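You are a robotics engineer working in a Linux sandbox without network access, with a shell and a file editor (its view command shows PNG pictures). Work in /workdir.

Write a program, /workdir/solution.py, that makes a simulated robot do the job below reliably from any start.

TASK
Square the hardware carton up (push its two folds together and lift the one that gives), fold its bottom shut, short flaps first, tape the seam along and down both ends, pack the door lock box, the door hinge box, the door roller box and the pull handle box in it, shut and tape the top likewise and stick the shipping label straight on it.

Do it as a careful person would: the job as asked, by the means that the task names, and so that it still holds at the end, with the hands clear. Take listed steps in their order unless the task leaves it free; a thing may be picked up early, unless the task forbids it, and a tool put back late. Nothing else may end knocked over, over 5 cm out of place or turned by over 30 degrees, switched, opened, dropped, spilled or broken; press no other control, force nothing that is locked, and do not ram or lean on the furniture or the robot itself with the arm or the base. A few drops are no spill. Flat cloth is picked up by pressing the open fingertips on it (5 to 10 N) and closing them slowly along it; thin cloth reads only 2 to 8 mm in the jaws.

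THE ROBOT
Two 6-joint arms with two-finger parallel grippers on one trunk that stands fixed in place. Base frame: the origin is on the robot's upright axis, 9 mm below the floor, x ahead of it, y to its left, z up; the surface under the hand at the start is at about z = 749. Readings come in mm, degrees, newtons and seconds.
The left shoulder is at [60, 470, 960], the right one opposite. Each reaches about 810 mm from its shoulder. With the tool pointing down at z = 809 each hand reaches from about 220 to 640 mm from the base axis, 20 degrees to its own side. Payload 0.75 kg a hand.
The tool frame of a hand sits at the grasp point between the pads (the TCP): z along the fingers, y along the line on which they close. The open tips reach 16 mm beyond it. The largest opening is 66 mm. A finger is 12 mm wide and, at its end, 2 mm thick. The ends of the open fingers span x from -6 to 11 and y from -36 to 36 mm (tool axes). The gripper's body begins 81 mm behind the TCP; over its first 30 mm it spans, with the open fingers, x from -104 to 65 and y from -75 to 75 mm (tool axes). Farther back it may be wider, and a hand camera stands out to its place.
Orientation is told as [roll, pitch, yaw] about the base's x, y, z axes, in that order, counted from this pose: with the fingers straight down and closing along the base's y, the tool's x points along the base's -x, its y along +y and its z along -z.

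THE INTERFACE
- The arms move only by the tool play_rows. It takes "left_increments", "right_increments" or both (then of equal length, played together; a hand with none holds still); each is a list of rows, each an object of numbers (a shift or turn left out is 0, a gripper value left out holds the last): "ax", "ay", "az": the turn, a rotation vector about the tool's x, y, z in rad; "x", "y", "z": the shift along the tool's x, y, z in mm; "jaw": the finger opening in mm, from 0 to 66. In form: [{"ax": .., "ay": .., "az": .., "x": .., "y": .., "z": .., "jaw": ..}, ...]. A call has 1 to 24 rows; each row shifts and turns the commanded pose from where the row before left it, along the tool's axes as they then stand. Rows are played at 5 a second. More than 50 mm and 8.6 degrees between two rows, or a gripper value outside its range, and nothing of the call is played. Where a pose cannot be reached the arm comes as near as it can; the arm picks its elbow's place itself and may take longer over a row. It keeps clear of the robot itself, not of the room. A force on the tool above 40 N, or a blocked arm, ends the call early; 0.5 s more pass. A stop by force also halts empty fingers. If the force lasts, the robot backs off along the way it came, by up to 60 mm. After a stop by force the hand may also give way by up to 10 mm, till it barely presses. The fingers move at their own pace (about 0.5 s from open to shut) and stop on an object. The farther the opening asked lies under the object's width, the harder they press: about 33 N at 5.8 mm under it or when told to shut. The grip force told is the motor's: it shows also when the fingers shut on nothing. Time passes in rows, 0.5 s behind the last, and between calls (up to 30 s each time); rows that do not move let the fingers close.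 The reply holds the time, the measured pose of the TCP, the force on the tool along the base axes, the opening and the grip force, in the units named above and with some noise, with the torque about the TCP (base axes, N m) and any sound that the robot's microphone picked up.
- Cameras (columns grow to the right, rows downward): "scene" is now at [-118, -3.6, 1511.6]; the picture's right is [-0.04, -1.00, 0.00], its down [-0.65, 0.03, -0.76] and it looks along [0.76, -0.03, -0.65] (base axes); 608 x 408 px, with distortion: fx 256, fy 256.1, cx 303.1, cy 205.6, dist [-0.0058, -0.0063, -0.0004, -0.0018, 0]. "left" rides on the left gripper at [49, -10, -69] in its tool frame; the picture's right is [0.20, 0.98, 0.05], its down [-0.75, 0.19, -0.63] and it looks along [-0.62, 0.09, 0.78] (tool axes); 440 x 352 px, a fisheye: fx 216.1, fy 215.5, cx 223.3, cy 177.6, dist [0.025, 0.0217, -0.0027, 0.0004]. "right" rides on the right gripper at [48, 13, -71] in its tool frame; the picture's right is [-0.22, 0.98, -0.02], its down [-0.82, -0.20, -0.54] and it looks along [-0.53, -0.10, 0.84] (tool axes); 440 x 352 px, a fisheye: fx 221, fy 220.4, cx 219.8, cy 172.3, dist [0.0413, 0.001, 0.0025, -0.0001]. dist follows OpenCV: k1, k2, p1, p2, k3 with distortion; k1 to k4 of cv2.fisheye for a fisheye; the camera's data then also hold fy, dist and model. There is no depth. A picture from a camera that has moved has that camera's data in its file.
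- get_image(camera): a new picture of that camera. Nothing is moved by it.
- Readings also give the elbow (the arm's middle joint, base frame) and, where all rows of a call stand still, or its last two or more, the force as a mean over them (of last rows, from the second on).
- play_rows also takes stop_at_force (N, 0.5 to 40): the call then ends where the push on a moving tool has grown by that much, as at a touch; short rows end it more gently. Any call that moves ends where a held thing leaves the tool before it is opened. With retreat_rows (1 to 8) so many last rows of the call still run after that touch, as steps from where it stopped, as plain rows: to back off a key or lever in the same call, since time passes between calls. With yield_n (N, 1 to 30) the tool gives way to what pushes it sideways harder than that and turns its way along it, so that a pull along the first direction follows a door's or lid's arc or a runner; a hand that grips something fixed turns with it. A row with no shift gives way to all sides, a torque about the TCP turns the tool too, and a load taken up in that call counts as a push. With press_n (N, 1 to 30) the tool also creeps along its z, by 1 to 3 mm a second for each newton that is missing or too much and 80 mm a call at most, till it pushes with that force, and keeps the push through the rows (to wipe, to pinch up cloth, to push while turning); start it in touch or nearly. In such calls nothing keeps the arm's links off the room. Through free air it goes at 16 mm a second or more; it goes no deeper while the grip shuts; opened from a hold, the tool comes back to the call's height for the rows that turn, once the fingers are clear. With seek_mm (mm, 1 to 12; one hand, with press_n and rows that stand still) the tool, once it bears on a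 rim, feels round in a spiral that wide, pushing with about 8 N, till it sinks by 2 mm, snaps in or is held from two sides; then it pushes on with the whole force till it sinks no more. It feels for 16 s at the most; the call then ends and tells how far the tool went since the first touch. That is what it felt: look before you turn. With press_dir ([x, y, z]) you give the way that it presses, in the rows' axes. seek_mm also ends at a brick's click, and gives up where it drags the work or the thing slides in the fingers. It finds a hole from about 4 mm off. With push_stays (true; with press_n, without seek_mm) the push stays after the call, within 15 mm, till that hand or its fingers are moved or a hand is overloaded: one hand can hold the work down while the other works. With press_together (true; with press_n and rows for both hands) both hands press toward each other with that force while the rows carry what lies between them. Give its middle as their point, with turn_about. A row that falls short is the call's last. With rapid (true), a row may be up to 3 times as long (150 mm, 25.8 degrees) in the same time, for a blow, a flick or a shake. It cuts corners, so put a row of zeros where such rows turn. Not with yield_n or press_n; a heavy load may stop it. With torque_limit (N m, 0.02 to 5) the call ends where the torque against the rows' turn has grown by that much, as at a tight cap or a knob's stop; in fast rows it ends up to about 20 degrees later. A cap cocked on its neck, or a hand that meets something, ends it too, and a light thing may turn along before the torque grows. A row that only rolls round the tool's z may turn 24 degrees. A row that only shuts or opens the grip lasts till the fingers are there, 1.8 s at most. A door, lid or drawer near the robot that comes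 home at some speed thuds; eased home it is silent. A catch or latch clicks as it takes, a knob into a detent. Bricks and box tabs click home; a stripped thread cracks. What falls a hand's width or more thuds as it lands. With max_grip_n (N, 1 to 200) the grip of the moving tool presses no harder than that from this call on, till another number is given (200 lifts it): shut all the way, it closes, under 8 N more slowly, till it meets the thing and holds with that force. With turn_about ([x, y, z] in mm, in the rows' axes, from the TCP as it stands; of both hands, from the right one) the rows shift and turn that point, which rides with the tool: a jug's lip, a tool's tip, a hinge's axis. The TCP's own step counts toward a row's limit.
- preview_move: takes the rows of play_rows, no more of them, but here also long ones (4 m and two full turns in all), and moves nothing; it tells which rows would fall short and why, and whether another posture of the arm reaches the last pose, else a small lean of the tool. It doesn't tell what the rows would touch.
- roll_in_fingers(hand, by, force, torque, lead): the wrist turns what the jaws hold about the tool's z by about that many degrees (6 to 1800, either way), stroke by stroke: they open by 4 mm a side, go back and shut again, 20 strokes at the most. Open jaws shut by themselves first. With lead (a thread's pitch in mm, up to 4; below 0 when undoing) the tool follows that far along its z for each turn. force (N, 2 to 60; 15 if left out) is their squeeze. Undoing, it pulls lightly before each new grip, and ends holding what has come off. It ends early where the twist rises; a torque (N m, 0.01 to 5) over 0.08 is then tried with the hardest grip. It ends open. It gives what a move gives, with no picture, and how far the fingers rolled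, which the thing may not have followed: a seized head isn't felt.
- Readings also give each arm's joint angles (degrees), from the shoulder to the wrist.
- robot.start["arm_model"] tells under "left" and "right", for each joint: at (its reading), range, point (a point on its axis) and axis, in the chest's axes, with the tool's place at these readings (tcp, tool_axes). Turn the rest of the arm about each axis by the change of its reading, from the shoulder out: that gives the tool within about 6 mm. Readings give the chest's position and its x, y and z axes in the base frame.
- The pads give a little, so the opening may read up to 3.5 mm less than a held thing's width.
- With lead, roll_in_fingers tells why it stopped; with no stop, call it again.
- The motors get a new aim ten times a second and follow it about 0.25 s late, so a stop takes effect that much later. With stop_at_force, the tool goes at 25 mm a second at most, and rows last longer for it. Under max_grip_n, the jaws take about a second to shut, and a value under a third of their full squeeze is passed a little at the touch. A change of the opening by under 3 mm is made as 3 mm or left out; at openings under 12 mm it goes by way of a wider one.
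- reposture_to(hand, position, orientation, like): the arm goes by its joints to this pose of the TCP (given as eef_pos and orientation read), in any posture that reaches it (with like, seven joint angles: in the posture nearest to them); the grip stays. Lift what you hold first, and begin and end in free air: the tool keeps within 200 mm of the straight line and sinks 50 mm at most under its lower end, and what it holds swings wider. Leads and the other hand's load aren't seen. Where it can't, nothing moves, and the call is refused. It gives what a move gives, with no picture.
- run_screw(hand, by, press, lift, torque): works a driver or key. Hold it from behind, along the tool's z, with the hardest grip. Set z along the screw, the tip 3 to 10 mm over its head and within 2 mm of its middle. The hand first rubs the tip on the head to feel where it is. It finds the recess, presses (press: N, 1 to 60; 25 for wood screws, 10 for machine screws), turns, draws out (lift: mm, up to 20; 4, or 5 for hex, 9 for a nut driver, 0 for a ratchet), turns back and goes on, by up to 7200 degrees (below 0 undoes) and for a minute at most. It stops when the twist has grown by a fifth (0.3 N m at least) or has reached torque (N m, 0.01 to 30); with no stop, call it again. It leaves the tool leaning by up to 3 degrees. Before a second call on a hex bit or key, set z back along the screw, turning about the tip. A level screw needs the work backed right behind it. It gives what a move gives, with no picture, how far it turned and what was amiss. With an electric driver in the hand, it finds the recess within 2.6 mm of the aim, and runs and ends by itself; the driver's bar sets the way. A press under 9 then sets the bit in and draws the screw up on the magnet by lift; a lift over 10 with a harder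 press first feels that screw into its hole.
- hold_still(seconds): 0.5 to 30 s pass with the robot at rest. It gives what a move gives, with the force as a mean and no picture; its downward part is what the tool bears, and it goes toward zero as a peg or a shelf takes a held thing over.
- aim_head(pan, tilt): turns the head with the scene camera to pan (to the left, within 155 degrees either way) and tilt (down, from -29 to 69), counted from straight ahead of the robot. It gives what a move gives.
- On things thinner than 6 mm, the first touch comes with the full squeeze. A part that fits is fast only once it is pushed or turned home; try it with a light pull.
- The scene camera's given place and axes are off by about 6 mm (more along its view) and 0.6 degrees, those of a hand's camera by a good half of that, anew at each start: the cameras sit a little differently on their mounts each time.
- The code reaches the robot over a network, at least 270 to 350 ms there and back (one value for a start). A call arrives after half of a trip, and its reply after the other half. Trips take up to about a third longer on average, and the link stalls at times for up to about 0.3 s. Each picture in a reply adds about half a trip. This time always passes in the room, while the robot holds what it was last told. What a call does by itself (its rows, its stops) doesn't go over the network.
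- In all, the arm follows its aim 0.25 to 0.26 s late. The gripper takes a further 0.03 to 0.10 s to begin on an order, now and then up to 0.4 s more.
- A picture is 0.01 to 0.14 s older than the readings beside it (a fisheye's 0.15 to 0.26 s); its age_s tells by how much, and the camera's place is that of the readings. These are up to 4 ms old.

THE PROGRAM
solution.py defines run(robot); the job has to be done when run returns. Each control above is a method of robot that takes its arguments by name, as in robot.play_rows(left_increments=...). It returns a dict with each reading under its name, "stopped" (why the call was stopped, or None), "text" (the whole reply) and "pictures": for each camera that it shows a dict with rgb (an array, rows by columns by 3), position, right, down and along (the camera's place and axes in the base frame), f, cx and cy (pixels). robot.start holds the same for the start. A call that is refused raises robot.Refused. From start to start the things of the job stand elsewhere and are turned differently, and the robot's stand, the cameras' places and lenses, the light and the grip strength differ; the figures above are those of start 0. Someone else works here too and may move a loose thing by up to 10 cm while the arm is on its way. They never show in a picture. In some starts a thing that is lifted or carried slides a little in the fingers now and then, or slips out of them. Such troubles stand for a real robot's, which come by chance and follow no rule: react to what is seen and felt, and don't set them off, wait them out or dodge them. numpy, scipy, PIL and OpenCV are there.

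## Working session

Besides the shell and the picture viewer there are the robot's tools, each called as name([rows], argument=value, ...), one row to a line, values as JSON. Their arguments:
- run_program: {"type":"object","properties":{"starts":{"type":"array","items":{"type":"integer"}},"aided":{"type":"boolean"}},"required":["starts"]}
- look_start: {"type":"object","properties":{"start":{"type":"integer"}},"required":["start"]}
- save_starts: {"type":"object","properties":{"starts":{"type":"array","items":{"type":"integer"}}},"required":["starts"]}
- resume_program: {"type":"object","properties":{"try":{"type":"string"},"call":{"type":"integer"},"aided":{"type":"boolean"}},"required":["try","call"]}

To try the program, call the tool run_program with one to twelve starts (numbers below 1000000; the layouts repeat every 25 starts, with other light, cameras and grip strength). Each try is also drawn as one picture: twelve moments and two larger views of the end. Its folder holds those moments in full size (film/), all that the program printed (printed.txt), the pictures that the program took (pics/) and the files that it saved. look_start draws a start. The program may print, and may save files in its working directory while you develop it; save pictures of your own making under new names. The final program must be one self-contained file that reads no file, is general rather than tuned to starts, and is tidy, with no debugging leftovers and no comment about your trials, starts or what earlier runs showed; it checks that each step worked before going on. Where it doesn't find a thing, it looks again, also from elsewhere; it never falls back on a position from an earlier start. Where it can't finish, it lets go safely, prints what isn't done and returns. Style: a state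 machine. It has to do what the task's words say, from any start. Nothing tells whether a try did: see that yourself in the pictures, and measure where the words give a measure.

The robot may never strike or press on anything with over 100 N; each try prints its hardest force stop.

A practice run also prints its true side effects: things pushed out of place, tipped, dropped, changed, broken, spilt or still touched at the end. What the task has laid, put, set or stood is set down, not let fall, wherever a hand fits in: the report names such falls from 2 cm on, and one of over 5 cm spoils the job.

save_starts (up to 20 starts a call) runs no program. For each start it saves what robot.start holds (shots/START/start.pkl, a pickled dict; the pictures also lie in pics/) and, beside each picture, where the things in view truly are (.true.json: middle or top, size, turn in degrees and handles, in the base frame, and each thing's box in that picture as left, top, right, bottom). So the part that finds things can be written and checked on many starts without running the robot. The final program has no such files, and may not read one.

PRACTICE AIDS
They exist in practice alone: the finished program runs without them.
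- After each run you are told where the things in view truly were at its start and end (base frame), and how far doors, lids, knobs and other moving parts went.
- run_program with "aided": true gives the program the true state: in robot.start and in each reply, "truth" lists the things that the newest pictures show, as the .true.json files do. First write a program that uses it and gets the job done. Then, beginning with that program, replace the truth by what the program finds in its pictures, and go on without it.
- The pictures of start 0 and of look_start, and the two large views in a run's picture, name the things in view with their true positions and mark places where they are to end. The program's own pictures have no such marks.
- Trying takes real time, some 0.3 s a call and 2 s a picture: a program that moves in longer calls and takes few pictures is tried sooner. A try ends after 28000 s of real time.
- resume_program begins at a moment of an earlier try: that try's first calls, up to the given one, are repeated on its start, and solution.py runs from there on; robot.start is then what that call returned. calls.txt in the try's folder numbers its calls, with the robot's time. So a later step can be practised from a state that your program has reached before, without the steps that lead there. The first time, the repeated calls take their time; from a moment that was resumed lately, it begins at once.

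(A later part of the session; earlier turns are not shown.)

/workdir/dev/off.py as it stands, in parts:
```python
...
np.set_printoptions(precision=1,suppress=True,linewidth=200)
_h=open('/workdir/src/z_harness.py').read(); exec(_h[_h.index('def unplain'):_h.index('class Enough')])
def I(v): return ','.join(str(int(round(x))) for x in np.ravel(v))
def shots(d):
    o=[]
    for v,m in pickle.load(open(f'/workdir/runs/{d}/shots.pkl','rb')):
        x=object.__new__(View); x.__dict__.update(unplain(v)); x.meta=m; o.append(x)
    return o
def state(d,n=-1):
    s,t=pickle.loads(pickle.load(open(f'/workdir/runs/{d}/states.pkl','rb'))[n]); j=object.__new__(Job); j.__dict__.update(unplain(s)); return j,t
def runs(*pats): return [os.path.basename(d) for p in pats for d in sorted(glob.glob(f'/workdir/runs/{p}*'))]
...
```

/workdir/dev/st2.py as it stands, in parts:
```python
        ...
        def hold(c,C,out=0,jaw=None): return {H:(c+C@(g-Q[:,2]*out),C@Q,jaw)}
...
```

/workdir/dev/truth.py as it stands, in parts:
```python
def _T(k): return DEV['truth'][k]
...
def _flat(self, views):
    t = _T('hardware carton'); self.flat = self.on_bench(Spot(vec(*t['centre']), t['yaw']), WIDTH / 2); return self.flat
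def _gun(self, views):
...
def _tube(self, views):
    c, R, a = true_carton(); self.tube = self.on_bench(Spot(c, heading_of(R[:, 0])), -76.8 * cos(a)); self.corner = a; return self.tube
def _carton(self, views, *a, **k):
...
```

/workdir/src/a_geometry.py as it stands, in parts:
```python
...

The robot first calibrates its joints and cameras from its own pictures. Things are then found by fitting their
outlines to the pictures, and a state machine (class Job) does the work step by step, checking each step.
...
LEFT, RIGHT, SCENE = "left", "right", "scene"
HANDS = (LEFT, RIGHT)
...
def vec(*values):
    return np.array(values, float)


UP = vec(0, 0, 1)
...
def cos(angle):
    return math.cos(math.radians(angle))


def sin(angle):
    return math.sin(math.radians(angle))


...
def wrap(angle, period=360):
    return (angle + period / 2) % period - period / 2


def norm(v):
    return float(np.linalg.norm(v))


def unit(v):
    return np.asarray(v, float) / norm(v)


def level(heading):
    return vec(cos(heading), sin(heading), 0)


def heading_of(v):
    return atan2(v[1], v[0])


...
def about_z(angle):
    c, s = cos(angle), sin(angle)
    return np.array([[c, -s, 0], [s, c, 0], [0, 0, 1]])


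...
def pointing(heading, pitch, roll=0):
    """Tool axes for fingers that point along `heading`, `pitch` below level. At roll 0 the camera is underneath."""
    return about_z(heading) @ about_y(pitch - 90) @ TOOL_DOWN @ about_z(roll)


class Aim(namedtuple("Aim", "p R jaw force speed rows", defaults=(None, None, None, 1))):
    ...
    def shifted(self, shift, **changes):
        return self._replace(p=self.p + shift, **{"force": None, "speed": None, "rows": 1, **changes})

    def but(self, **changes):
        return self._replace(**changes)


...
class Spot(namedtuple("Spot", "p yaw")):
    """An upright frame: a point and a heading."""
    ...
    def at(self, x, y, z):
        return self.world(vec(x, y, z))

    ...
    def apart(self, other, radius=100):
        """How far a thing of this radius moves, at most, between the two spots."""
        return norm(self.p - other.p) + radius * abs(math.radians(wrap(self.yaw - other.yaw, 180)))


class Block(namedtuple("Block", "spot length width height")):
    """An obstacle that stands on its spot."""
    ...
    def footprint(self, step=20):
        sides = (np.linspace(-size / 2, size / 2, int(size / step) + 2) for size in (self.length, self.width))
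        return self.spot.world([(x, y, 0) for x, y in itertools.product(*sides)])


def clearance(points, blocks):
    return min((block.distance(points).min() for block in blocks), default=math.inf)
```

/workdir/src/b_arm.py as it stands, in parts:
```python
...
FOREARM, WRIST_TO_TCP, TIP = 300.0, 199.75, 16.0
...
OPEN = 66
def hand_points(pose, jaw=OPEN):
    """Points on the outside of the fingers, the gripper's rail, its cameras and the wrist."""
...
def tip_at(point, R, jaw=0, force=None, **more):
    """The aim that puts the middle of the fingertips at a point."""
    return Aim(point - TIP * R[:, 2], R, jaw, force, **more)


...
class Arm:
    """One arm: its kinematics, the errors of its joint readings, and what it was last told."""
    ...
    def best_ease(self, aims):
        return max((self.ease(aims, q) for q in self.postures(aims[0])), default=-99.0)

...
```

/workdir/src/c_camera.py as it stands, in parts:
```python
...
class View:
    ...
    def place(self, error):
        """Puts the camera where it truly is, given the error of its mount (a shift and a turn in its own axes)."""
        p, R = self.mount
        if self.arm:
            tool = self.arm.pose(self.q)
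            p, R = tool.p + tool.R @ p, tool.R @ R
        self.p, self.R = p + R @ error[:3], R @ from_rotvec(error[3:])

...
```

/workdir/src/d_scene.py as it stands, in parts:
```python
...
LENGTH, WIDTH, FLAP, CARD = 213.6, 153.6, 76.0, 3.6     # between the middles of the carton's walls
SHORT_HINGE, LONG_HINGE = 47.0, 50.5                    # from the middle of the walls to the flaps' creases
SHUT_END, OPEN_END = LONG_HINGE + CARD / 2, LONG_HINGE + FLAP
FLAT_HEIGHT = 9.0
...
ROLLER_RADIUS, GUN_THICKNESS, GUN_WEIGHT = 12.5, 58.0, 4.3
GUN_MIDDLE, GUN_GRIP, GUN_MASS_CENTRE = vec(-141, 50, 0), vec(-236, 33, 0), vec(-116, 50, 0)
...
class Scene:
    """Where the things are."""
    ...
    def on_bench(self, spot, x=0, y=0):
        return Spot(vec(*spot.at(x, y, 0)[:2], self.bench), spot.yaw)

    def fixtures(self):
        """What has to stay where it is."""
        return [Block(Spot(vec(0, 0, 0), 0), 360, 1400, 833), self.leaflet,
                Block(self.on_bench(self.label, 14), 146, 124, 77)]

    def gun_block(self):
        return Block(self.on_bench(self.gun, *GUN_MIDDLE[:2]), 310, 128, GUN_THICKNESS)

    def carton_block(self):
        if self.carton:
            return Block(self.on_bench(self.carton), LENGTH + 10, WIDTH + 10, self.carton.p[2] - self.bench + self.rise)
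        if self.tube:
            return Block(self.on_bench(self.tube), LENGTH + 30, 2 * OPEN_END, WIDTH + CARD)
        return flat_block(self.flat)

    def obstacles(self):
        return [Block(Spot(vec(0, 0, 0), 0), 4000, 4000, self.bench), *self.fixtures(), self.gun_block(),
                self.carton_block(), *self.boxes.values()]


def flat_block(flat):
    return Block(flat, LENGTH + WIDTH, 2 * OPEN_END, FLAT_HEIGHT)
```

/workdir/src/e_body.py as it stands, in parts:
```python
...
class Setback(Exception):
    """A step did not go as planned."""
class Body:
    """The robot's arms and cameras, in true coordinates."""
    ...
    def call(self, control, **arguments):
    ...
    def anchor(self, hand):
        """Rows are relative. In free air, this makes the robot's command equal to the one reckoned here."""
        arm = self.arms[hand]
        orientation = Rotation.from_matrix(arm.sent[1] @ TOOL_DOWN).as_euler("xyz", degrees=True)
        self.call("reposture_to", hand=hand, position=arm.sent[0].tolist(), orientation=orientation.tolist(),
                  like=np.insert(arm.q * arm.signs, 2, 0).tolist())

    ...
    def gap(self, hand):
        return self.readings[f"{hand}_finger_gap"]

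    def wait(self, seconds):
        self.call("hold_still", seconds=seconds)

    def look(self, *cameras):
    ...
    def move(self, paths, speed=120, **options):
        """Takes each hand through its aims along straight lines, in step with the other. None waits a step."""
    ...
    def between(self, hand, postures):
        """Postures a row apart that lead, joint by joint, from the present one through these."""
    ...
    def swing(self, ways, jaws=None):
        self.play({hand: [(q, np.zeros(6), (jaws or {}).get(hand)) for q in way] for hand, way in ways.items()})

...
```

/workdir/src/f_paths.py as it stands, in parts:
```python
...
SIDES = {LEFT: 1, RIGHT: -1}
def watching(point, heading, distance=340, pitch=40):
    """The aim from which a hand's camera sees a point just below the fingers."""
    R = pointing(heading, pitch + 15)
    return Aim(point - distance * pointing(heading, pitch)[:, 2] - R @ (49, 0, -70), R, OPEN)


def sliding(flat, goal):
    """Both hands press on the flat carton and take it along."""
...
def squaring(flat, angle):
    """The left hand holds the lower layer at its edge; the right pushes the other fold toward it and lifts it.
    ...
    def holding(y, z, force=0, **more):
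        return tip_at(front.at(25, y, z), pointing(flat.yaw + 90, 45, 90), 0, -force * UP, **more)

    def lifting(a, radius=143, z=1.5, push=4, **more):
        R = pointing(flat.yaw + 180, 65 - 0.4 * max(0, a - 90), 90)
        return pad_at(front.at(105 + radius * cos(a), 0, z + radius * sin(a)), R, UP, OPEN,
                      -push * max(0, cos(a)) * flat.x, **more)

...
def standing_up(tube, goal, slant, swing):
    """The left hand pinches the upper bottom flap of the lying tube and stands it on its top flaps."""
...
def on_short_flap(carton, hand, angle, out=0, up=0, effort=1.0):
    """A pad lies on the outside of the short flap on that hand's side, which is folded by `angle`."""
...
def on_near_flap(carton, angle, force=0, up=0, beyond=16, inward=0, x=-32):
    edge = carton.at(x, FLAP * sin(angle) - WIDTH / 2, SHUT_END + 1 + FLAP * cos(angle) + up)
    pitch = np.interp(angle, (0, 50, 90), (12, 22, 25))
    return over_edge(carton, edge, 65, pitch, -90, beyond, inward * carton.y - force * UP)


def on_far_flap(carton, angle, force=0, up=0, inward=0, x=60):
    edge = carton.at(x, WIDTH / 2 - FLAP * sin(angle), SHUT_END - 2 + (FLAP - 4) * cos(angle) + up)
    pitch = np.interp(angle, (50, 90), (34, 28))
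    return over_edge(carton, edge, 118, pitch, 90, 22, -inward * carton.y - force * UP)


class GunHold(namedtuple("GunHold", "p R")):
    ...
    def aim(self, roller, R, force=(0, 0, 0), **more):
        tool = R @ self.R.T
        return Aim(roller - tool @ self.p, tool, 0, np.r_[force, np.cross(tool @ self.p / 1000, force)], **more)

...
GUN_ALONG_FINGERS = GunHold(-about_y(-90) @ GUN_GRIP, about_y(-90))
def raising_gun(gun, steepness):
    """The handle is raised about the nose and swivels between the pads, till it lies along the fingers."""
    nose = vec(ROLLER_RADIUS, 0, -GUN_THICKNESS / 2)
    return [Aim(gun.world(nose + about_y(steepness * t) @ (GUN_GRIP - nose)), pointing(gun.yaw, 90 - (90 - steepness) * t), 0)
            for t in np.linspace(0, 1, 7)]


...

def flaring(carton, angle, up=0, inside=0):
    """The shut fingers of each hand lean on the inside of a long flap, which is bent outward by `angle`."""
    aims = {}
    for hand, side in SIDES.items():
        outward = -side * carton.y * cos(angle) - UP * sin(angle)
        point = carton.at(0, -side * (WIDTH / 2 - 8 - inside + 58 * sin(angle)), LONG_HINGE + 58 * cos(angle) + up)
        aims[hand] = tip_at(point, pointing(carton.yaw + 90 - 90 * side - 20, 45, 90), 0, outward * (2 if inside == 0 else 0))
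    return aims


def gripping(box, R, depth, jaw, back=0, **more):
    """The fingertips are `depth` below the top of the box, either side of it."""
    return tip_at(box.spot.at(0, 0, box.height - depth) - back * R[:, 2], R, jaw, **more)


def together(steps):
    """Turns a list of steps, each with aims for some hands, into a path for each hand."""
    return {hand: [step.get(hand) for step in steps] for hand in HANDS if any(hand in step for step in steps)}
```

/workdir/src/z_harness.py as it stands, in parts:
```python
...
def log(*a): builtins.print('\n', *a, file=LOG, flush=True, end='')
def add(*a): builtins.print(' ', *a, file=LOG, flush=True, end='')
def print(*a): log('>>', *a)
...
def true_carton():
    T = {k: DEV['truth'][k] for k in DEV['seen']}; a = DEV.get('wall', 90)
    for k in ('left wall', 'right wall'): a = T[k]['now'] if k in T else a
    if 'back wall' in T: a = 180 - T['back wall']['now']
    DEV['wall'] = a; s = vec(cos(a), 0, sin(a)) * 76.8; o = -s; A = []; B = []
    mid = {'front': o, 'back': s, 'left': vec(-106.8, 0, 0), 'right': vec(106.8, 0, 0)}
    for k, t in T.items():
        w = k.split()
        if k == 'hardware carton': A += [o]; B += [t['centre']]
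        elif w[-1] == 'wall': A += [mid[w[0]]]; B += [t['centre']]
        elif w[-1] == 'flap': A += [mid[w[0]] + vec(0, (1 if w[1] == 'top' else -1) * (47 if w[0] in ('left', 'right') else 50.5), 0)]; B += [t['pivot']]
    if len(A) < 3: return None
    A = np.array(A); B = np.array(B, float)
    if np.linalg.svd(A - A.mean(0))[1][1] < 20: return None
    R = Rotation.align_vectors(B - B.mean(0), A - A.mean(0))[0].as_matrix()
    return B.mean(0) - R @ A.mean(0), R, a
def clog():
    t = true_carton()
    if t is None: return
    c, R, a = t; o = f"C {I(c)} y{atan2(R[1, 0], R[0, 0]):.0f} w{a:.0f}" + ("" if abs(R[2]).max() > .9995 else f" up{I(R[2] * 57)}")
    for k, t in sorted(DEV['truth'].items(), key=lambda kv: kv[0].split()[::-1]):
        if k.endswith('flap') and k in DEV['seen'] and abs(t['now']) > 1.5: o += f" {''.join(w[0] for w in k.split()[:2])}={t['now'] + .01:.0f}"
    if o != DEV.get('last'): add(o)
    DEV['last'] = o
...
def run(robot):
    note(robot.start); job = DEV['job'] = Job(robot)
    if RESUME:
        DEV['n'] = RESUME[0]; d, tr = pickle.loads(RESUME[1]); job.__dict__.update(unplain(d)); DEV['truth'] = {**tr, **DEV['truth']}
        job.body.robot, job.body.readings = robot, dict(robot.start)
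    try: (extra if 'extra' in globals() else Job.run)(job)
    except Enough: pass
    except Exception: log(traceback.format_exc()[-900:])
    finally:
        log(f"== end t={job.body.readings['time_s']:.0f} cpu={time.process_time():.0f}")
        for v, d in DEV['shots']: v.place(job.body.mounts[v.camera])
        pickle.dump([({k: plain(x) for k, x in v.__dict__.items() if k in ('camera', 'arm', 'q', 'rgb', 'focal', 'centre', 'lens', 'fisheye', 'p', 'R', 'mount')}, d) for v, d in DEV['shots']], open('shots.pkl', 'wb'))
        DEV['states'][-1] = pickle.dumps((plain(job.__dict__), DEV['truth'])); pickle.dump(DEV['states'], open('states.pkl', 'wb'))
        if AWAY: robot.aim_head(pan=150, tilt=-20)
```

```bash
cd /workdir && python3 - <<'E'
s=open('src/f_paths.py').read()
a=s.index('def flaring'); b=s.index('def gripping')
s=s[:a]+'''def beside_long_flaps(carton, face, angle, force=0, away=0, up=0):
    """A hand lies against each long flap, on its outer (1) or inner (-1) face. The flaps are folded by `angle`."""
    aims = {}
    for hand, side in SIDES.items():
        push = face * (side * carton.y * cos(angle) - UP * sin(angle))
        point = carton.at(0, side * (56 * sin(angle) - WIDTH / 2), LONG_HINGE + 56 * cos(angle) + up)
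        aims[hand] = tip_at(point - (7 + away) * push, pointing(carton.yaw + 90 - 86 * side, 50, 180), 0, force * push)
    return aims


'''+s[b:]
open('src/f_paths.py','w').write(s)
E
cat > src/g_job.py <<'E'


# --------------------------------------------------------------------------------------------------------- job

CALIBRATION_POSTURES = (
    (0, -30, 120, -16, 60, 29), (-50, -14, 110, 3, 54, 14), (-58, 0, 120, 49, 48, -62), (-39, 19, 89, 2, 67, 71),
    (-25, 17, 85, 2, 58, 154), (-15, 27, 73, 0, 70, 65), (7, 18, 86, -41, 78, 97), (0, 0, 110, -4, 75, 22),
    (-29, 14, 74, 0, 87, -89), (-32, 4, 112, -20, 32, -118), (-35, 12, 110, -75, -35, -35), (-26, -7, 83, 0, 84, -36))
REST_POSTURE = (12, -25, 105, 0, 85, 12)
WORK_PLACE = Spot(vec(400, 40, 0), -92)     # where both hands reach all round the carton


class Job:
    """The state machine. Each state is a method that returns the next one, or raises a Setback."""

    def __init__(self, robot):
        self.body, self.scene = Body(robot), Scene()
        self.state = "calibrate"
        self.end = "bottom"
        self.squaring_place = self.hold = None
        self.overbend = 135
        self.packed = []

    def run(self):
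        while self.state:
            self.step()

    def step(self):
        self.state = getattr(self, self.state)()

    # ---- helpers

    def take_posture(self, posture):
        body = self.body
        body.swing({hand: body.between(hand, [vec(*posture) * vec(arm.side, 1, 1, arm.side, 1, arm.side)])
                    for hand, arm in body.arms.items()}, dict.fromkeys(HANDS, 0))

    def travel(self, *stages, carried=(), skip=()):
        """Takes the hands of the first stage to its beginning, in postures that suit all the stages."""
        paths = {hand: [aim for stage in stages for aim in stage.get(hand, [])] for hand in stages[0]}
        self.body.travel(paths, self.scene.obstacles(*skip), carried)

    def watch(self, point, hands=HANDS, **options):
        """Pictures of a point from the head and from the given hands."""
        self.travel({hand: [watching(point, heading_of(point - self.body.arms[hand].shoulder), **options)] for hand in hands})
        return self.body.look(SCENE, *hands)

    def margin(self, paths, blocks):
        """How far paths keep from the joints' limits (degrees) and from obstacles (mm), whichever is less."""
        least = math.inf
        for hand, aims in paths.items():
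            aims = [aim for aim in aims if aim]
            least = min(least, clearance(np.vstack([hand_points(aim, aim.jaw) for aim in aims]), blocks))
            if least > -20:
                least = min(least, self.body.arms[hand].best_ease(aims))
        return least

    def work_place(self, height):
        return Spot(WORK_PLACE.p + (self.scene.bench + height) * UP, WORK_PLACE.yaw)

    def watch_carton(self, hands=HANDS):
        return self.scene.find_carton(self.watch(self.scene.carton.p, hands))

    # ---- getting ready

    def calibrate(self):
        body, views = self.body, []
        body.call("aim_head", pan=0, tilt=45)
        for hand in HANDS:
            body.anchor(hand)
        for posture in (*CALIBRATION_POSTURES, REST_POSTURE):
            self.take_posture(posture)
            views += body.look(*HANDS)
        views += body.look(SCENE)
        if calibrate(views, body.arms, body.mounts) < 800:
            raise Setback("the pictures do not fit together")
        self.scene.survey(views)
        return "plan_squaring"

    def way_of_flat(self, goal):
        flat = self.scene.flat
        return [flat_block(Spot(flat.p + (goal.p - flat.p) * t, flat.yaw + wrap(goal.yaw - flat.yaw) * t))
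                for t in np.linspace(0, 1, 5)]

    def needed_room(self, goal):
        """The parts of the bench that the carton and the hands pass over."""
        return [*self.way_of_flat(goal)[1:], Block(Spot(goal.at(10, 0, 0), goal.yaw), 490, 270, 50),
                Block(Spot(goal.at(-52, -160, 0), goal.yaw), 90, 130, 50), Block(self.work_place(0), 370, 340, 50)]

    def in_the_way(self, goal):
        room = self.needed_room(goal)
        return [name for name, box in self.scene.boxes.items() if clearance(box.footprint(), room) < 5]

    def plan_squaring(self):
        scene, fixed = self.scene, [*self.scene.fixtures(), self.scene.gun_block()]

        def effort(goal):
            return (norm(goal.p - scene.flat.p) / 2 + abs(wrap(goal.yaw - scene.flat.yaw)) + abs(goal.p[1]) / 2
                    + 80 * len(self.in_the_way(goal)))

        def margin(goal):
            gaps = [clearance(block.footprint(), fixed) for block in self.way_of_flat(goal)]
            take, bend, _ = squaring(goal, 140)
            room = min(gaps[-1] - 5, min(gaps) - min(gaps[0], 12) + 12)
            return room if room < 0 else min(room, self.margin({LEFT: take[LEFT], RIGHT: take[RIGHT] + bend[RIGHT]}, fixed))

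        goals = [Spot(vec(x, y, scene.bench), yaw) for x in range(415, 515, 15) for y in range(-60, 170, 20)
                 for yaw in range(-118, -80, 7)]
        self.squaring_place = first_good(sorted(goals, key=effort), margin, 8)
        return "make_room"

    def make_room(self):
        names = self.in_the_way(self.squaring_place)
        if not names:
            return "slide_flat"
        name = max(names, key=lambda other: self.scene.boxes[other].spot.p[1])
        self.park(name, self.needed_room(self.squaring_place))
        return "make_room"

    # ---- boxes

    def plan_grip(self, name, hands, tilts, depth):
        """The hand and the tool axes for taking a box, as upright as reach and room allow."""
        box, others = self.scene.boxes[name], self.scene.obstacles(name, "bench")
        grips = []
        for hand, tilt in itertools.product(hands, tilts):
            outward = heading_of(box.spot.p - self.body.arms[hand].shoulder)
            along = pointing(outward, 90 - tilt)[:, 2]
            for turn in (0, 180):
                across = level(outward + wrap(box.spot.yaw - outward, 180) + turn + 90)
                camera_side = unit(np.cross(across, along))
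                grips.append((hand, np.c_[camera_side, np.cross(along, camera_side), along]))

        def margin(grip):
            return self.margin({grip[0]: [gripping(box, grip[1], depth, box.width + 8, back) for back in (60, 0)]}, others)

        grip = first_good(grips, margin, 3)
        return (*grip, margin(grip))

    def take_box(self, name, hand, R, depth):
        """Lifts a box off the bench. Returns False if it has to be planned anew, since the box lies elsewhere."""
        body, box = self.body, self.scene.boxes[name]
        jaw = min(OPEN, box.width + 16)
        self.travel({hand: [gripping(box, R, depth, OPEN, 75), gripping(box, R, depth, jaw)]})
        seen = self.scene.find_box(name, body.look(SCENE, hand))
        if seen.spot.apart(box.spot, 50) > 15:
            return False
        R = about_z(wrap(seen.spot.yaw - box.spot.yaw, 180)) @ R
        grip = gripping(seen, R, depth, jaw, speed=60)
        body.move({hand: [gripping(seen, R, depth, jaw, 35), grip, grip.but(rows=2), grip.but(jaw=0, rows=6)]}, max_grip_n=22)
        body.move({hand: [grip.shifted(25 * UP, jaw=0, speed=40), grip.shifted(70 * UP - 10 * R[:, 2], jaw=0)]})
        if abs(body.gap(hand) - box.width) > 8:
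            raise Setback(f"the {name} is not between the fingers")
        return True

    def park(self, name, keep_clear):
        """Sets a box down where it is out of the way and easy for the left hand to take."""
        body, scene = self.body, self.scene
        depth = scene.boxes[name].height * 0.55
        hand, R, _ = self.plan_grip(name, HANDS, (0, 8, 16, 24, 30, 36), depth)
        box, others = scene.boxes[name], scene.obstacles(name, "bench")
        # Between the pads the box keeps its tilt about the line on which they close, and no other.
        tilt = math.degrees(math.asin(R[2, 0]))

        def path(place):
            R = pointing(place.spot.yaw, 90 + tilt)
            down = gripping(place, R, depth + 1, 0, speed=40)
            return [gripping(place, R, depth - 70, 0), gripping(place, R, depth - 12, 0), down,
                    down.but(jaw=box.width + 8, rows=3), gripping(place, R, depth, box.width + 8, 70)]

        def cost(place):
            outline = place._replace(width=place.width + 30).footprint()
            return (norm(place.spot.p[:2] - (440, 340)) / 8 - min(clearance(outline, others), 40)
                    + 300 * (clearance(outline, others) < 10) + 100 * (clearance(outline, keep_clear) < 10))

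        places = sorted((box._replace(spot=Spot(vec(x, y, scene.bench), yaw)) for x in range(330, 611, 35)
                         for y in range(250, 461, 35) for yaw in (0, -45, -90, 45)), key=cost)
        if hand == RIGHT:
            places = [box._replace(spot=Spot(scene.flat.at(x, y, FLAT_HEIGHT), 55)) for x in (-120, -80, -40) for y in (-60, 0)]
        aims = path(first_good(places, lambda place: self.margin({hand: path(place)}, others), 3))
        if self.take_box(name, hand, R, depth):
            self.travel({hand: aims}, carried=held_corners(box, depth), skip=[name])
            body.move({hand: aims})
            scene.boxes[name] = box._replace(spot=Spot(aims[2].p + TIP * aims[2].R[:, 2] - (box.height - depth - 1) * UP,
                                                       heading_of(aims[2].R[:, 1]) - 90))
            scene.find_box(name, body.look(SCENE, hand))

    # ---- squaring up

    def slide_flat(self):
        goal = self.squaring_place
        flat = self.scene.find_flat(self.watch(self.scene.flat.p, pitch=55))
        turn = wrap(goal.yaw - flat.yaw)
        if norm(goal.p - flat.p) < 12 and abs(turn) < 4:
            return "square"
        part = 35 / max(35, abs(turn))
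        paths = sliding(flat, Spot(flat.p + (goal.p - flat.p) * part, flat.yaw + turn * part))
        self.travel(paths)
        self.body.move(paths)
        return "slide_flat"

    def square(self):
        body, scene = self.body, self.scene
        take, bend, leave = squaring(scene.flat, self.overbend)
        self.travel(take, bend, leave)
        body.move(take, 80)
        body.move(bend)
        body.wait(8)
        body.move(leave)
        scene.tube = scene.on_bench(scene.flat, -WIDTH / 2)
        return "stand_up"

    def stand_up(self):
        body, scene = self.body, self.scene
        tube, goal = scene.find_tube(self.watch(scene.tube.at(0, 0, WIDTH / 2))), self.work_place(OPEN_END)
        take, carry, leave = max((standing_up(tube, goal, slant, swing) for slant in (20, 32, 45) for swing in (-20, 0, 20)),
                                 key=lambda stages: self.margin({LEFT: sum(stages, [])}, scene.fixtures()))
        self.travel({LEFT: take + carry})
        body.move({LEFT: take}, max_grip_n=200)
        if body.gap(LEFT) < 0.7:
            raise Setback("the flap is not between the fingers")
        body.move({LEFT: carry})
        body.move({LEFT: leave})
        scene.carton, scene.rise = goal, OPEN_END
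        return "fold_short_flaps"

    # ---- shutting and taping

    def fold_short_flaps(self):
        body, carton = self.body, self.watch_carton()
        most = {LEFT: 124, RIGHT: 100 if self.packed else 124}
        paths = {hand: [on_short_flap(carton, hand, 0, 40, 45), on_short_flap(carton, hand, 0, 18).but(speed=100),
                        *(on_short_flap(carton, hand, min(angle, most[hand])) for angle in range(0, 121, 15)),
                        on_short_flap(carton, hand, most[hand], effort=1.5 if most[hand] > 120 else 1)] for hand in HANDS}
        self.travel(paths)
        body.move(paths, 50)
        body.wait(8)
        paths = {hand: [on_short_flap(carton, hand, min(110, most[hand]), effort=0.5),
                        on_short_flap(carton, hand, 95, effort=0.3)] for hand in HANDS}
        paths[LEFT] += [on_short_flap(carton, LEFT, 80, 0, 30, 0), on_short_flap(carton, LEFT, 60, 50, 90, 0)]
        body.move(paths, 80)
        return "fold_long_flaps"

    def fold_long_flaps(self):
        body, scene = self.body, self.scene
        first = self.watch_carton([LEFT])
        near = [on_near_flap(first, 0, up=25, beyond=-40), on_near_flap(first, 0, up=12).but(speed=100),
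                *(on_near_flap(first, angle, 7, inward=1) for angle in (3, 15, 30, 45))]
        self.travel({LEFT: near})
        body.move({LEFT: near}, 40)
        body.move({RIGHT: [body.aim(RIGHT).shifted(130 * UP + 70 * first.x, speed=120)],
                   LEFT: [None, on_near_flap(first, 60, 6), on_near_flap(first, 75, 6), on_near_flap(first, 90, 12)]}, 40)
        carton = self.watch_carton([RIGHT])
        far = [on_far_flap(carton, 0, up=45), on_far_flap(carton, 0, up=12).but(speed=100),
               *(on_far_flap(carton, angle, 7, inward=1) for angle in (3, 15, 30, 45, 50))]
        self.travel({RIGHT: far})
        body.move({RIGHT: far}, 40)
        body.move({LEFT: [on_near_flap(first, 75), on_near_flap(first, 55), on_near_flap(first, 45, up=15),
                          on_near_flap(first, 45, up=25, beyond=-30)]}, 60)
        body.move({RIGHT: [on_far_flap(carton, 60, 7), on_far_flap(carton, 75, 9), on_far_flap(carton, 90, 10)]}, 40)
        carton = scene.find_carton(body.look(SCENE, LEFT, RIGHT))
        body.move({LEFT: [on_near_flap(carton, 90, up=50), on_near_flap(carton, 90, up=15), on_near_flap(carton, 90, 8)]}, 50)
        right = body.aim(RIGHT)
        body.move({LEFT: [on_near_flap(carton, 90, 14)],
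                   RIGHT: [right.but(rows=3), right.shifted(20 * UP), right.shifted(100 * UP + 40 * carton.x, speed=150)]}, 40)
        scene.rise = SHUT_END
        return "take_gun"

    def gun_path(self, gun):
        return max((raising_gun(gun, steepness) for steepness in (50, 58, 66)),
                   key=lambda aims: min(self.margin({RIGHT: aims}, self.scene.fixtures()), 10))

    def take_gun(self):
        body, scene = self.body, self.scene
        gun = scene.gun
        grip = self.gun_path(gun)[0]
        self.travel({RIGHT: [grip.shifted(110 * UP, jaw=OPEN), *self.gun_path(gun)]})
        if scene.find_gun(body.look(SCENE, RIGHT)).apart(gun) > 20:
            return "take_gun"
        grip, *rise = self.gun_path(scene.gun)
        body.move({RIGHT: [grip.shifted(40 * UP, jaw=50), grip.but(jaw=50, speed=60), grip.but(rows=7)]}, max_grip_n=9)
        if not 17 < body.gap(RIGHT) < 27:
            raise Setback("the tape gun's handle is not between the fingers")
        body.move({RIGHT: rise}, 70)
        body.move({RIGHT: [rise[-1].but(rows=3)]}, max_grip_n=200)
        self.hold = GUN_ALONG_FINGERS
        body.arms[RIGHT].load = GUN_WEIGHT, self.hold.p + self.hold.R @ GUN_MASS_CENTRE
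        body.move({RIGHT: [rise[-1].shifted(90 * UP)]}, 70)
        return "tape"

    def put_gun_back(self):
        body, scene = self.body, self.scene
        top, *sink = self.gun_path(scene.gun)[::-1]
        self.travel({RIGHT: [top.shifted(90 * UP), top, *sink]}, carried=self.hold.outline(), skip=["gun"])
        body.move({RIGHT: [top.shifted(15 * UP), top.but(speed=30)]})
        body.arms[RIGHT].load = self.hold = None
        body.move({RIGHT: [top.but(rows=3), *sink]}, 70, max_grip_n=9)
        body.move({RIGHT: [sink[-1].but(jaw=50, rows=4), sink[-1].shifted(110 * UP, jaw=OPEN)]}, max_grip_n=200)
        scene.find_gun(body.look(SCENE, RIGHT))
        return "check_tape"
E
python3 - <<'E'
s=open('/workdir/src/d_scene.py').read()
a=s.index('    def obstacles'); b=s.index('def flat_block')
s=s[:a]+'''    def obstacles(self, *skip):
        things = {"bench": Block(Spot(vec(0, 0, 0), 0), 4000, 4000, self.bench), "gun": self.gun_block(),
                  "carton": self.carton_block(), **self.boxes}
        return self.fixtures() + [block for name, block in things.items() if name not in skip]


'''+s[b:]
open('/workdir/src/d_scene.py','w').write(s)
s=open('/workdir/src/f_paths.py').read()
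s=s.replace('def together(','''def held_corners(box, depth):
    return [vec(x * box.length, y * box.width, TIP + box.height - depth) for x in (-0.5, 0.5) for y in (-0.5, 0.5)]


def together(''')
open('/workdir/src/f_paths.py','w').write(s)
s=open('/workdir/src/a_geometry.py').read()
s+='''

def first_good(choices, merit, enough):
    """The first choice that is good enough, or else the best."""
    best, best_merit = None, -math.inf
    for choice in choices:
        value = merit(choice)
        if value >= enough:
            return choice
        if value > best_merit:
            best, best_merit = choice, value
    return best
'''
open('/workdir/src/a_geometry.py','w').write(s)
E
cat > dev/q.py <<'E'
exec(open('/workdir/dev/off.py').read())
DEV={}; exec(open('/workdir/dev/truth.py').read())
for r in runs('056','057'):
    j,T=state(r); DEV['truth']=T; j.scene=Scene(); j.scene.survey([]); t=time.time(); j.plan_squaring(); g=j.squaring_place
    take,bend,_=squaring(g,140); m=j.margin({LEFT: take[LEFT], RIGHT: take[RIGHT] + bend[RIGHT]}, j.scene.fixtures())
    ms=max(j.margin({LEFT: sum(standing_up(j.scene.on_bench(g,-76.8), j.work_place(OPEN_END), sl, sw), [])}, j.scene.fixtures()) for sl in (20,32,45) for sw in (-20,0,20))
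    print(r,I(j.scene.flat.p),j.scene.flat.yaw,'->',I(g.p),g.yaw,f'm{m:.0f} stand{ms:.0f} {time.time()-t:.1f}s',[(n[5:9],)+(lambda h,R,m:(h,round(math.degrees(math.acos(-R[2,2]))),round(m)))(*j.plan_grip(n,HANDS,(0,8,16,24,30,36),17)) for n in j.in_the_way(g)], round(j.margin({RIGHT:j.gun_path(j.scene.gun)},j.scene.fixtures())))
print(GUN_ALONG_FINGERS)
E
python3 dev/q.py
```

```text
056_start5 405,60,750 -115.0 -> 430,40,750 -118 m8 stand15 1.4s [('hing', 'left', 8, 4), ('lock', 'left', 24, 8)] 29
057_start10 388,-41,732 -118.0 -> 460,20,732 -111 m8 stand17 0.5s [('hing', 'left', 16, 5), ('lock', 'left', 0, 33), ('roll', 'left', 0, 25), ('hand', 'left', 0, 12)] 15Traceback (most recent call last):
  File "/workdir/dev/q.py", line 4, in <module>
    j,T=state(r); DEV['truth']=T; j.scene=Scene(); j.scene.survey([]); t=time.time(); j.plan_squaring(); g=j.squaring_place
                                                   ~~~~~~~~~~~~~~^^^^
  File "<string>", line 8, in _survey
  File "<string>", line 11, in _flat
  File "<string>", line 2, in _T
KeyError: 'hardware carton'
```

```bash
cd /workdir && python3 - <<'E'
s=open('dev/truth.py').read()
s=s.replace("t = _T('hardware carton'); self.flat = self.on_bench(Spot(vec(*t['centre']), t['yaw']), WIDTH / 2); return","c, R, a = true_carton(); self.flat = self.on_bench(Spot(c, heading_of(R[:, 0]))); return").replace("Spot(c, heading_of(R[:, 0])), -76.8 * cos(a))","Spot(c, heading_of(R[:, 0])))")
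open('dev/truth.py','w').write(s)
s=open('dev/off.py').read()
s+='''
def use_truth():
    g=globals(); g['DEV']={}; exec(_h[_h.index('def true_carton'):_h.index('def clog')],g); exec(open('/workdir/dev/truth.py').read(),g)
'''
open('dev/off.py','w').write(s)
s=open('dev/q.py').read().replace("DEV={}; exec(open('/workdir/dev/truth.py').read())","use_truth()").replace("DEV['truth']=T;","DEV['truth']=T; DEV['seen']=list(T);")
open('dev/q.py','w').write(s)
E
python3 dev/q.py; cp dev/q.py dev/plan1.py
```

```text
056_start5 405,62,750 -115.27002825371908 -> 430,40,750 -118 m8 stand15 1.5s [('hing', 'left', 8, 4), ('lock', 'left', 24, 8)] 29
057_start10 389,-39,732 -117.55102111996122 -> 460,20,732 -111 m8 stand17 0.5s [('hing', 'left', 16, 3), ('lock', 'left', 0, 33), ('roll', 'left', 0, 25), ('hand', 'left', 0, 12)] 15
057_start12 376,26,735 -176.07581163039825 -> 460,20,735 -111 m9 stand19 0.4s [('hing', 'left', 0, 22), ('hand', 'left', 0, 27)] 19
057_start15 406,-92,740 -92.62692807354084 -> 460,0,740 -104 m9 stand20 0.5s [('lock', 'left', 0, 19)] 24
057_start17 361,-27,737 -98.33498714752933 -> 430,60,737 -118 m2 stand20 1.0s [('hing', 'left', 0, 15), ('lock', 'left', 0, 24), ('roll', 'left', 0, 23), ('hand', 'left', 16, 7)] 12
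057_start18 318,-75,731 -92.06487313755473 -> 475,0,731 -97 m8 stand21 1.7s [('hing', 'left', 0, 32), ('lock', 'left', 0, 17), ('roll', 'left', 24, 6), ('hand', 'left', 0, 30)] 27
057_start2 359,-151,740 -70.09955795706676 -> 475,-20,740 -90 m9 stand25 0.4s [('hing', 'left', 30, 0), ('lock', 'left', 0, 5), ('hand', 'left', 0, 34)] 15
057_start3 513,84,745 -83.76335942593174 -> 415,60,745 -90 m-47 stand-8 1.2s [('hing', 'left', 0, 33)] 24
057_start6 408,-126,749 -89.10480939202192 -> 475,-20,749 -90 m9 stand21 0.4s [('hing', 'left', 0, 15), ('lock', 'left', 0, 26), ('roll', 'left', 0, 37), ('hand', 'left', 8, 11)] 35
057_start8 392,83,745 -97.6753286108188 -> 445,40,745 -118 m8 stand22 1.3s [('hing', 'left', 0, 35), ('hand', 'left', 8, 4)] 21
GunHold(p=array([  0., -33., 236.]), R=array([[ 0.,  0., -1.],
       [ 0.,  1.,  0.],
       [ 1.,  0.,  0.]]))
```

```bash
cd /workdir && cat > dev/q.py <<'E'
exec(open('/workdir/dev/off.py').read())
A={h:Arm(h) for h in HANDS}
src=open('/workdir/src/f_paths.py').read()
for pitch in (45,55):
  exec(src.replace('flat.yaw + 90, 45, 90',f'flat.yaw + 90, {pitch}, 90'))
  for yaw in (-90,-104,-118):
    print(pitch,yaw,' | '.join(' '.join('%3d/%3d'%(lambda t,b,l:(A[LEFT].best_ease(t[LEFT]),A[RIGHT].best_ease([a for a in t[RIGHT] if a]+b[RIGHT])))(*squaring(Spot(vec(x,y,740),yaw),140)) for x in (385,415,445,475)) for y in (0,50,100)))
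E
python3 dev/q.py
```

```text
45 -90  27/ 24  26/ 20  25/ 14  24/  7 |  32/ 14  31/  7  30/-99  29/-99 |  36/-99  35/-99  34/-99  33/-99
45 -104  32/ 12  31/ 15  29/ 16  27/ 10 |  32/ 12  30/ 10  28/ -6  26/-99 |  28/-99  29/-99  29/-99  26/-99
45 -118  25/  0  22/  3  20/  6  17/ 10 |  26/  2  24/  5  21/  0  18/-99 |  18/-99  21/-99  23/-99  20/-99
55 -90  30/ 24  29/ 20  28/ 14  26/  7 |  34/ 14  32/  7  31/-99  30/-99 |  30/-99  28/-99  27/-99  25/-99
55 -104  25/ 12  24/ 15  22/ 16  21/ 10 |  23/ 12  21/ 10  19/ -6  17/-99 |  21/-99  19/-99  17/-99  15/-99
55 -118  14/  0  12/  3  10/  6   8/ 10 |  14/  2  11/  5   9/  0   6/-99 |  13/-99  10/-99   7/-99   4/-99
```

```bash
cd /workdir && python3 - <<'E'
s=open('src/f_paths.py').read()
s=s.replace("R = pointing(flat.yaw + 180, 65 - 0.4 * max(0, a - 90), 90)","R = pointing(np.interp(a, (70, 140), (flat.yaw + 180, 86)), np.interp(a, (60, 140), (65, 30)), 90)")
open('src/f_paths.py','w').write(s)
s=open('src/g_job.py').read()
s=s.replace("return room if room < 0 else min(room, self.margin({LEFT: take[LEFT], RIGHT: take[RIGHT] + bend[RIGHT]}, fixed))","return room - 10 if room < 0 else self.margin({LEFT: take[LEFT], RIGHT: take[RIGHT] + bend[RIGHT]}, fixed)")
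open('src/g_job.py','w').write(s)
E
python3 dev/q.py | head -3; python3 dev/plan1.py | cut -c1-90
```

```text
45 -90  27/ 24  26/ 24  25/ 20  24/ 15 |  32/ 20  31/ 16  30/ 11  29/  4 |  36/ 10  35/  4  34/-99  33/-99
45 -104  32/ 12  31/ 15  29/ 17  27/ 12 |  32/ 12  30/ 13  28/  8  26/ -1 |  28/  7  29/  0  29/-99  26/-99
45 -118  25/  0  22/  3  20/  6  17/  9 |  26/  2  24/  5  21/  5  18/-99 |  18/  5  21/-99  23/-99  20/-99
056_start5 405,62,750 -115.27002825371908 -> 445,20,750 -118 m8 stand17 0.6s [('hing', 'le
057_start10 389,-39,732 -117.55102111996122 -> 460,0,732 -111 m8 stand18 0.3s [('hing', 'l
057_start12 376,26,735 -176.07581163039825 -> 460,20,735 -118 m8 stand20 0.3s [('hing', 'l
057_start15 406,-92,740 -92.62692807354084 -> 475,0,740 -97 m12 stand20 0.4s [('lock', 'le
057_start17 361,-27,737 -98.33498714752933 -> 430,60,737 -118 m5 stand20 1.0s [('hing', 'l
057_start18 318,-75,731 -92.06487313755473 -> 460,0,731 -111 m8 stand23 0.4s [('hing', 'le
057_start2 359,-151,740 -70.09955795706676 -> 475,-20,740 -90 m9 stand25 0.4s [('hing', 'l
057_start3 513,84,745 -83.76335942593174 -> 430,80,745 -118 m2 stand18 1.2s [('hing', 'lef
057_start6 408,-126,749 -89.10480939202192 -> 475,0,749 -90 m13 stand22 0.4s [('hing', 'le
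057_start8 392,83,745 -97.6753286108188 -> 445,40,745 -118 m8 stand22 1.3s [('hing', 'left
GunHold(p=array([  0., -33., 236.]), R=array([[ 0.,  0., -1.],
       [ 0.,  1.,  0.],
       [ 1.,  0.,  0.]]))
```

```bash
cd /workdir && ./mk until=tape extra=truth away && cat > lg <<'E'
#!/bin/bash
# lg RUN [from-pattern] [width]
for d in /workdir/runs/$1*; do echo "--- $(basename $d)"; sed -n "/${2:-== plan}/,\$p" $d/log.txt | cut -c1-${3:-170} | tr -s ' '; echo; done
E
chmod +x lg
```

```text
(no output)
```

run_program(starts=[3,5], aided=true)

```text
start 3: the program ran to its end; ended at 64 s after 44 calls; force stops 0; side effects: none; picture: runs/058_start3/film.png
truly, at the start (base frame, mm): door lock box middle [404.0, 428.0, 761.0], turned 166.0 degrees; hardware carton inside top [460.0, 154.0, 823.0], turned -84.0 degrees; door hinge box middle [318.0, 133.0, 759.0], turned -104.0 degrees; door roller box middle [641.0, 407.0, 762.0], turned 114.0 degrees; pull handle box middle [534.0, 424.0, 758.0], turned 147.0 degrees; shipping label middle [601.0, -153.0, 820.0], turned -100.0 degrees; hardware carton back bottom flap middle [433.0, 0.0, 756.0], turned to 0.0 degrees (shut 90.0, open 0.0); hardware carton back wall middle [521.0, 10.0, 756.0], turned to 178.0 degrees (shut 90.0, open 0.0); hardware carton front bottom flap middle [416.0, 149.0, 746.0], turned to 0.0 degrees (shut 90.0, open 0.0); hardware carton left bottom flap middle [417.0, 179.0, 753.0], turned to 0.0 degrees (shut 90.0, open 0.0); hardware carton left wall middle [501.0, 189.0, 753.0], turned to 2.0 degrees (shut 90.0, open 0.0); hardware carton back top flap middle [609.0, 19.0, 756.0], turned to 0.0 degrees (shut 90.0, open 0.0); label feeder middle [626.0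, -158.0, 782.0], turned -100.0 degrees; hardware carton left top flap middle [586.0, 198.0, 753.0], turned to 0.0 degrees (shut 90.0, open 0.0); red tape gun middle [432.0, -348.0, 774.0], turned 50.0 degrees
truly, at the end (base frame, mm): hardware carton middle [505.0, 159.0, 746.0], turned -84.0 degrees; door lock box middle [404.0, 428.0, 761.0], turned 166.0 degrees; hardware carton inside top [460.0, 154.0, 823.0], turned -84.0 degrees; door hinge box middle [318.0, 133.0, 759.0], turned -104.0 degrees; door roller box middle [641.0, 407.0, 762.0], turned 114.0 degrees; pull handle box middle [534.0, 424.0, 758.0], turned 147.0 degrees; shipping label middle [601.0, -153.0, 820.0], turned -100.0 degrees; red tape gun middle [432.0, -348.0, 774.0], turned 50.0 degrees
truly, parts that move: hardware carton back bottom flap turns from 90 (shut) to 0 (open) degrees: 0 at the start, 0 to 0 on the way, 0 at the end; hardware carton back wall turns from 90 (shut) to 0 (open) degrees: 178 at the start, 178 to 178 on the way, 178 at the end; hardware carton front bottom flap turns from 90 (shut) to 0 (open) degrees: 0 at the start, 0 to 0 on the way, 0 at the end; hardware carton left bottom flap turns from 90 (shut) to 0 (open) degrees: 0 at the start, 0 to 0 on the way, 0 at the end; hardware carton left wall turns from 90 (shut) to 0 (open) degrees: 2 at the start, 2 to 2 on the way, 2 at the end; hardware carton back top flap turns from 90 (shut) to 0 (open) degrees: 0 at the start, 0 to 0 on the way, 0 at the end; hardware carton left top flap turns from 90 (shut) to 0 (open) degrees: 0 at the start, 0 to 0 on the way, 0 at the end; hardware carton right bottom flap turns from 90 (shut) to 0 (open) degrees: -0 at the start, -0 to -0 on the way, -0 at the end

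start 5: the program ran to its end; ended at 60 s after 44 calls; force stops 0; side effects: none; picture: runs/058_start5/film.png
truly, at the start (base frame, mm): door lock box middle [633.0, 101.0, 768.0], turned -165.0 degrees; hardware carton inside top [397.0, 149.0, 828.0], turned -115.0 degrees; door hinge box middle [649.0, 233.0, 765.0], turned -65.0 degrees; door roller box middle [395.0, 355.0, 769.0], turned 97.0 degrees; pull handle box middle [326.0, 415.0, 764.0], turned 83.0 degrees; shipping label middle [549.0, -227.0, 825.0], turned -107.0 degrees; hardware carton back wall middle [373.0, -6.0, 761.0], turned to 178.0 degrees (shut 90.0, open 0.0); hardware carton back top flap middle [454.0, -43.0, 761.0], turned to 0.0 degrees (shut 90.0, open 0.0); hardware carton back bottom flap middle [293.0, 32.0, 761.0], turned to 0.0 degrees (shut 90.0, open 0.0); hardware carton left bottom flap middle [373.0, 193.0, 758.0], turned to 0.0 degrees (shut 90.0, open 0.0); hardware carton front bottom flap middle [357.0, 168.0, 752.0], turned to 0.0 degrees (shut 90.0, open 0.0); hardware carton left wall middle [450.0, 157.0, 758.0], turned to 2.0 degrees (shut 90.0, open 0.0); hardware carton front top flap middle [517.0, 92.0, 752.0], turned to 0.0 degrees (shut 90.0, open 0.0); hardware carton left top flap middle [527.0, 121.0, 758.0], turned to 0.0 degrees (shut 90.0, open 0.0); label feeder middle [574.0, -235.0, 787.0], turned -107.0 degrees; red tape gun middle [476.0, -419.0, 779.0], turned -27.0 degrees
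truly, at the end (base frame, mm): hardware carton middle [437.0, 130.0, 752.0], turned -115.0 degrees; door lock box middle [633.0, 101.0, 768.0], turned -165.0 degrees; hardware carton inside top [397.0, 149.0, 828.0], turned -115.0 degrees; door hinge box middle [649.0, 233.0, 765.0], turned -65.0 degrees; door roller box middle [395.0, 355.0, 769.0], turned 97.0 degrees; pull handle box middle [326.0, 415.0, 764.0], turned 83.0 degrees; shipping label middle [549.0, -227.0, 825.0], turned -107.0 degrees; red tape gun middle [476.0, -419.0, 779.0], turned -27.0 degrees
truly, parts that move: hardware carton back wall turns from 90 (shut) to 0 (open) degrees: 178 at the start, 178 to 178 on the way, 178 at the end; hardware carton back top flap turns from 90 (shut) to 0 (open) degrees: 0 at the start, 0 to 0 on the way, 0 at the end; hardware carton back bottom flap turns from 90 (shut) to 0 (open) degrees: 0 at the start, 0 to 0 on the way, 0 at the end; hardware carton left bottom flap turns from 90 (shut) to 0 (open) degrees: 0 at the start, 0 to 0 on the way, 0 at the end; hardware carton front bottom flap turns from 90 (shut) to 0 (open) degrees: 0 at the start, 0 to 0 on the way, 0 at the end; hardware carton left wall turns from 90 (shut) to 0 (open) degrees: 2 at the start, 2 to 2 on the way, 2 at the end; hardware carton front top flap turns from 90 (shut) to 0 (open) degrees: 0 at the start, 0 to 0 on the way, 0 at the end; hardware carton left top flap turns from 90 (shut) to 0 (open) degrees: 0 at the start, 0 to 0 on the way, 0 at the end
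```

```bash
cd /workdir && tail -12 runs/058_start3/log.txt | cut -c1-200
```

```text
  File "solution.py", line 829, in calibrate
    self.scene.survey(views)
    ~~~~~~~~~~~~~~~~~^^^^^^^
  File "solution.py", line 1158, in _survey
    self.find_flat(views); self.find_gun(views); self.find_label(views)
    ~~~~~~~~~~~~~~^^^^^^^
  File "solution.py", line 1161, in _flat
    c, R, a = true_carton(); self.flat = self.on_bench(Spot(c, heading_of(R[:, 0]))); return self.flat
    ^^^^^^^
TypeError: cannot unpack non-iterable NoneType object

 == end t=56 cpu=4
```

```bash
cd /workdir && cat > dev/q.py <<'E'
exec(open('/workdir/dev/off.py').read())
for r in ('058_start3','057_start3'):
  for v in shots(r)[-4:]: print(v.camera,v.meta['n'],len(v.meta['seen']),[k[:9] for k in v.meta['seen']],v.meta['carton'] is not None)
E
python3 dev/q.py; head -c 600 runs/058_start3/log.txt; tail -5 runs/058_start3/calls.txt | cut -c1-150
```

```text
right 39 11 ['door lock', 'inside', 'door hing', 'door roll', 'pull hand', 'shipping ', 'red tape ', 'left bott', 'left wall', 'front bot', 'left top '] True
left 42 8 ['hardware ', 'door lock', 'inside', 'door hing', 'door roll', 'pull hand', 'shipping ', 'red tape '] False
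right 42 8 ['hardware ', 'door lock', 'inside', 'door hing', 'door roll', 'pull hand', 'shipping ', 'red tape '] False
scene 43 8 ['hardware ', 'door lock', 'inside', 'door hing', 'door roll', 'pull hand', 'shipping ', 'red tape '] False
right 39 11 ['door lock', 'inside', 'door hing', 'door roll', 'pull hand', 'shipping ', 'red tape ', 'left bott', 'left wall', 'front bot', 'left top '] True
left 42 8 ['hardware ', 'door lock', 'inside', 'door hing', 'door roll', 'pull hand', 'shipping ', 'red tape '] False
right 42 8 ['hardware ', 'door lock', 'inside', 'door hing', 'door roll', 'pull hand', 'shipping ', 'red tape '] False
scene 43 8 ['hardware ', 'door lock', 'inside', 'door hing', 'door roll', 'pull hand', 'shipping ', 'red tape '] False

 == calibrate @0 t=0  C 513,84,753 y-84 w2
 #4 |l 370,419,1071 |r 370,-418,1071  (lr0)
 #7 |l 319,176,1046 |r 319,-176,1045  C 513,84,751 y-84 w2  (lr2)
 #10 |l 370,202,946 |r 371,-202,946  C 513,83,752 y-84 w2  (lr4)
 #13 |l 420,188,917 |r 420,-187,917  C 513,83,751 y-84 w2  (lr6)
 #16 |l 527,259,963 |r 527,-258,964  (lr8)
 #19 |l 564,335,936 f-13,3,-2 |r 564,-334,936 f-13,-3,-3  (lr10)
 #22 |l 520,388,987 f12,0,0 |r 520,-389,987 e1,-2,-2 f12,-2,1  C 513,83,738 y-84 w2 up-8,0,56  (lr12)
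 #25 |l 384,455,943 |r 384,-457,942  (lr14)
 #28 |l 452,252,1032 f-11,5,-6 |r 452,-253,1030 f-10,-6,-5  C 40 56.1 s play_rows
41 56.5 s get_image
42 57.0 s get_image
43 57.6 s get_image
44 63.8 s aim_head
```

```bash
cd /workdir && python3 - <<'E'
s=open('src/z_harness.py').read()
s=s.replace("""    if len(A) < 3: return None
    A = np.array(A); B = np.array(B, float)
    if np.linalg.svd(A - A.mean(0))[1][1] < 20: return None
""","""    A = np.array(A); B = np.array(B, float)
    if len(A) < 3 or np.linalg.svd(A - A.mean(0))[1][1] < 40:
        t = T.get('hardware carton')
        if not t or 'inside' not in T: return None
        X = level(t['yaw']); N = level(t['yaw'] + 90); N = N * np.sign(N @ (vec(*T['inside']['top']) - t['centre'])) * sin(t['tilt']) + UP * cos(t['tilt'])
        R = np.c_[X, np.cross(N, X), N]
        return vec(*t['centre']) - R @ o, R, a
""")
s=s.replace("""    t = true_carton()
    if t is None: return
""","""    t = true_carton()
    if t is None: return
    DEV['carton'] = t
""")
open('src/z_harness.py','w').write(s)
s=open('dev/truth.py').read().replace("true_carton()","true_carton() or (add('STALE'), DEV['carton'])[1]")
open('dev/truth.py','w').write(s)
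E
./mk until=tape extra=truth away
```

```text
(no output)
```

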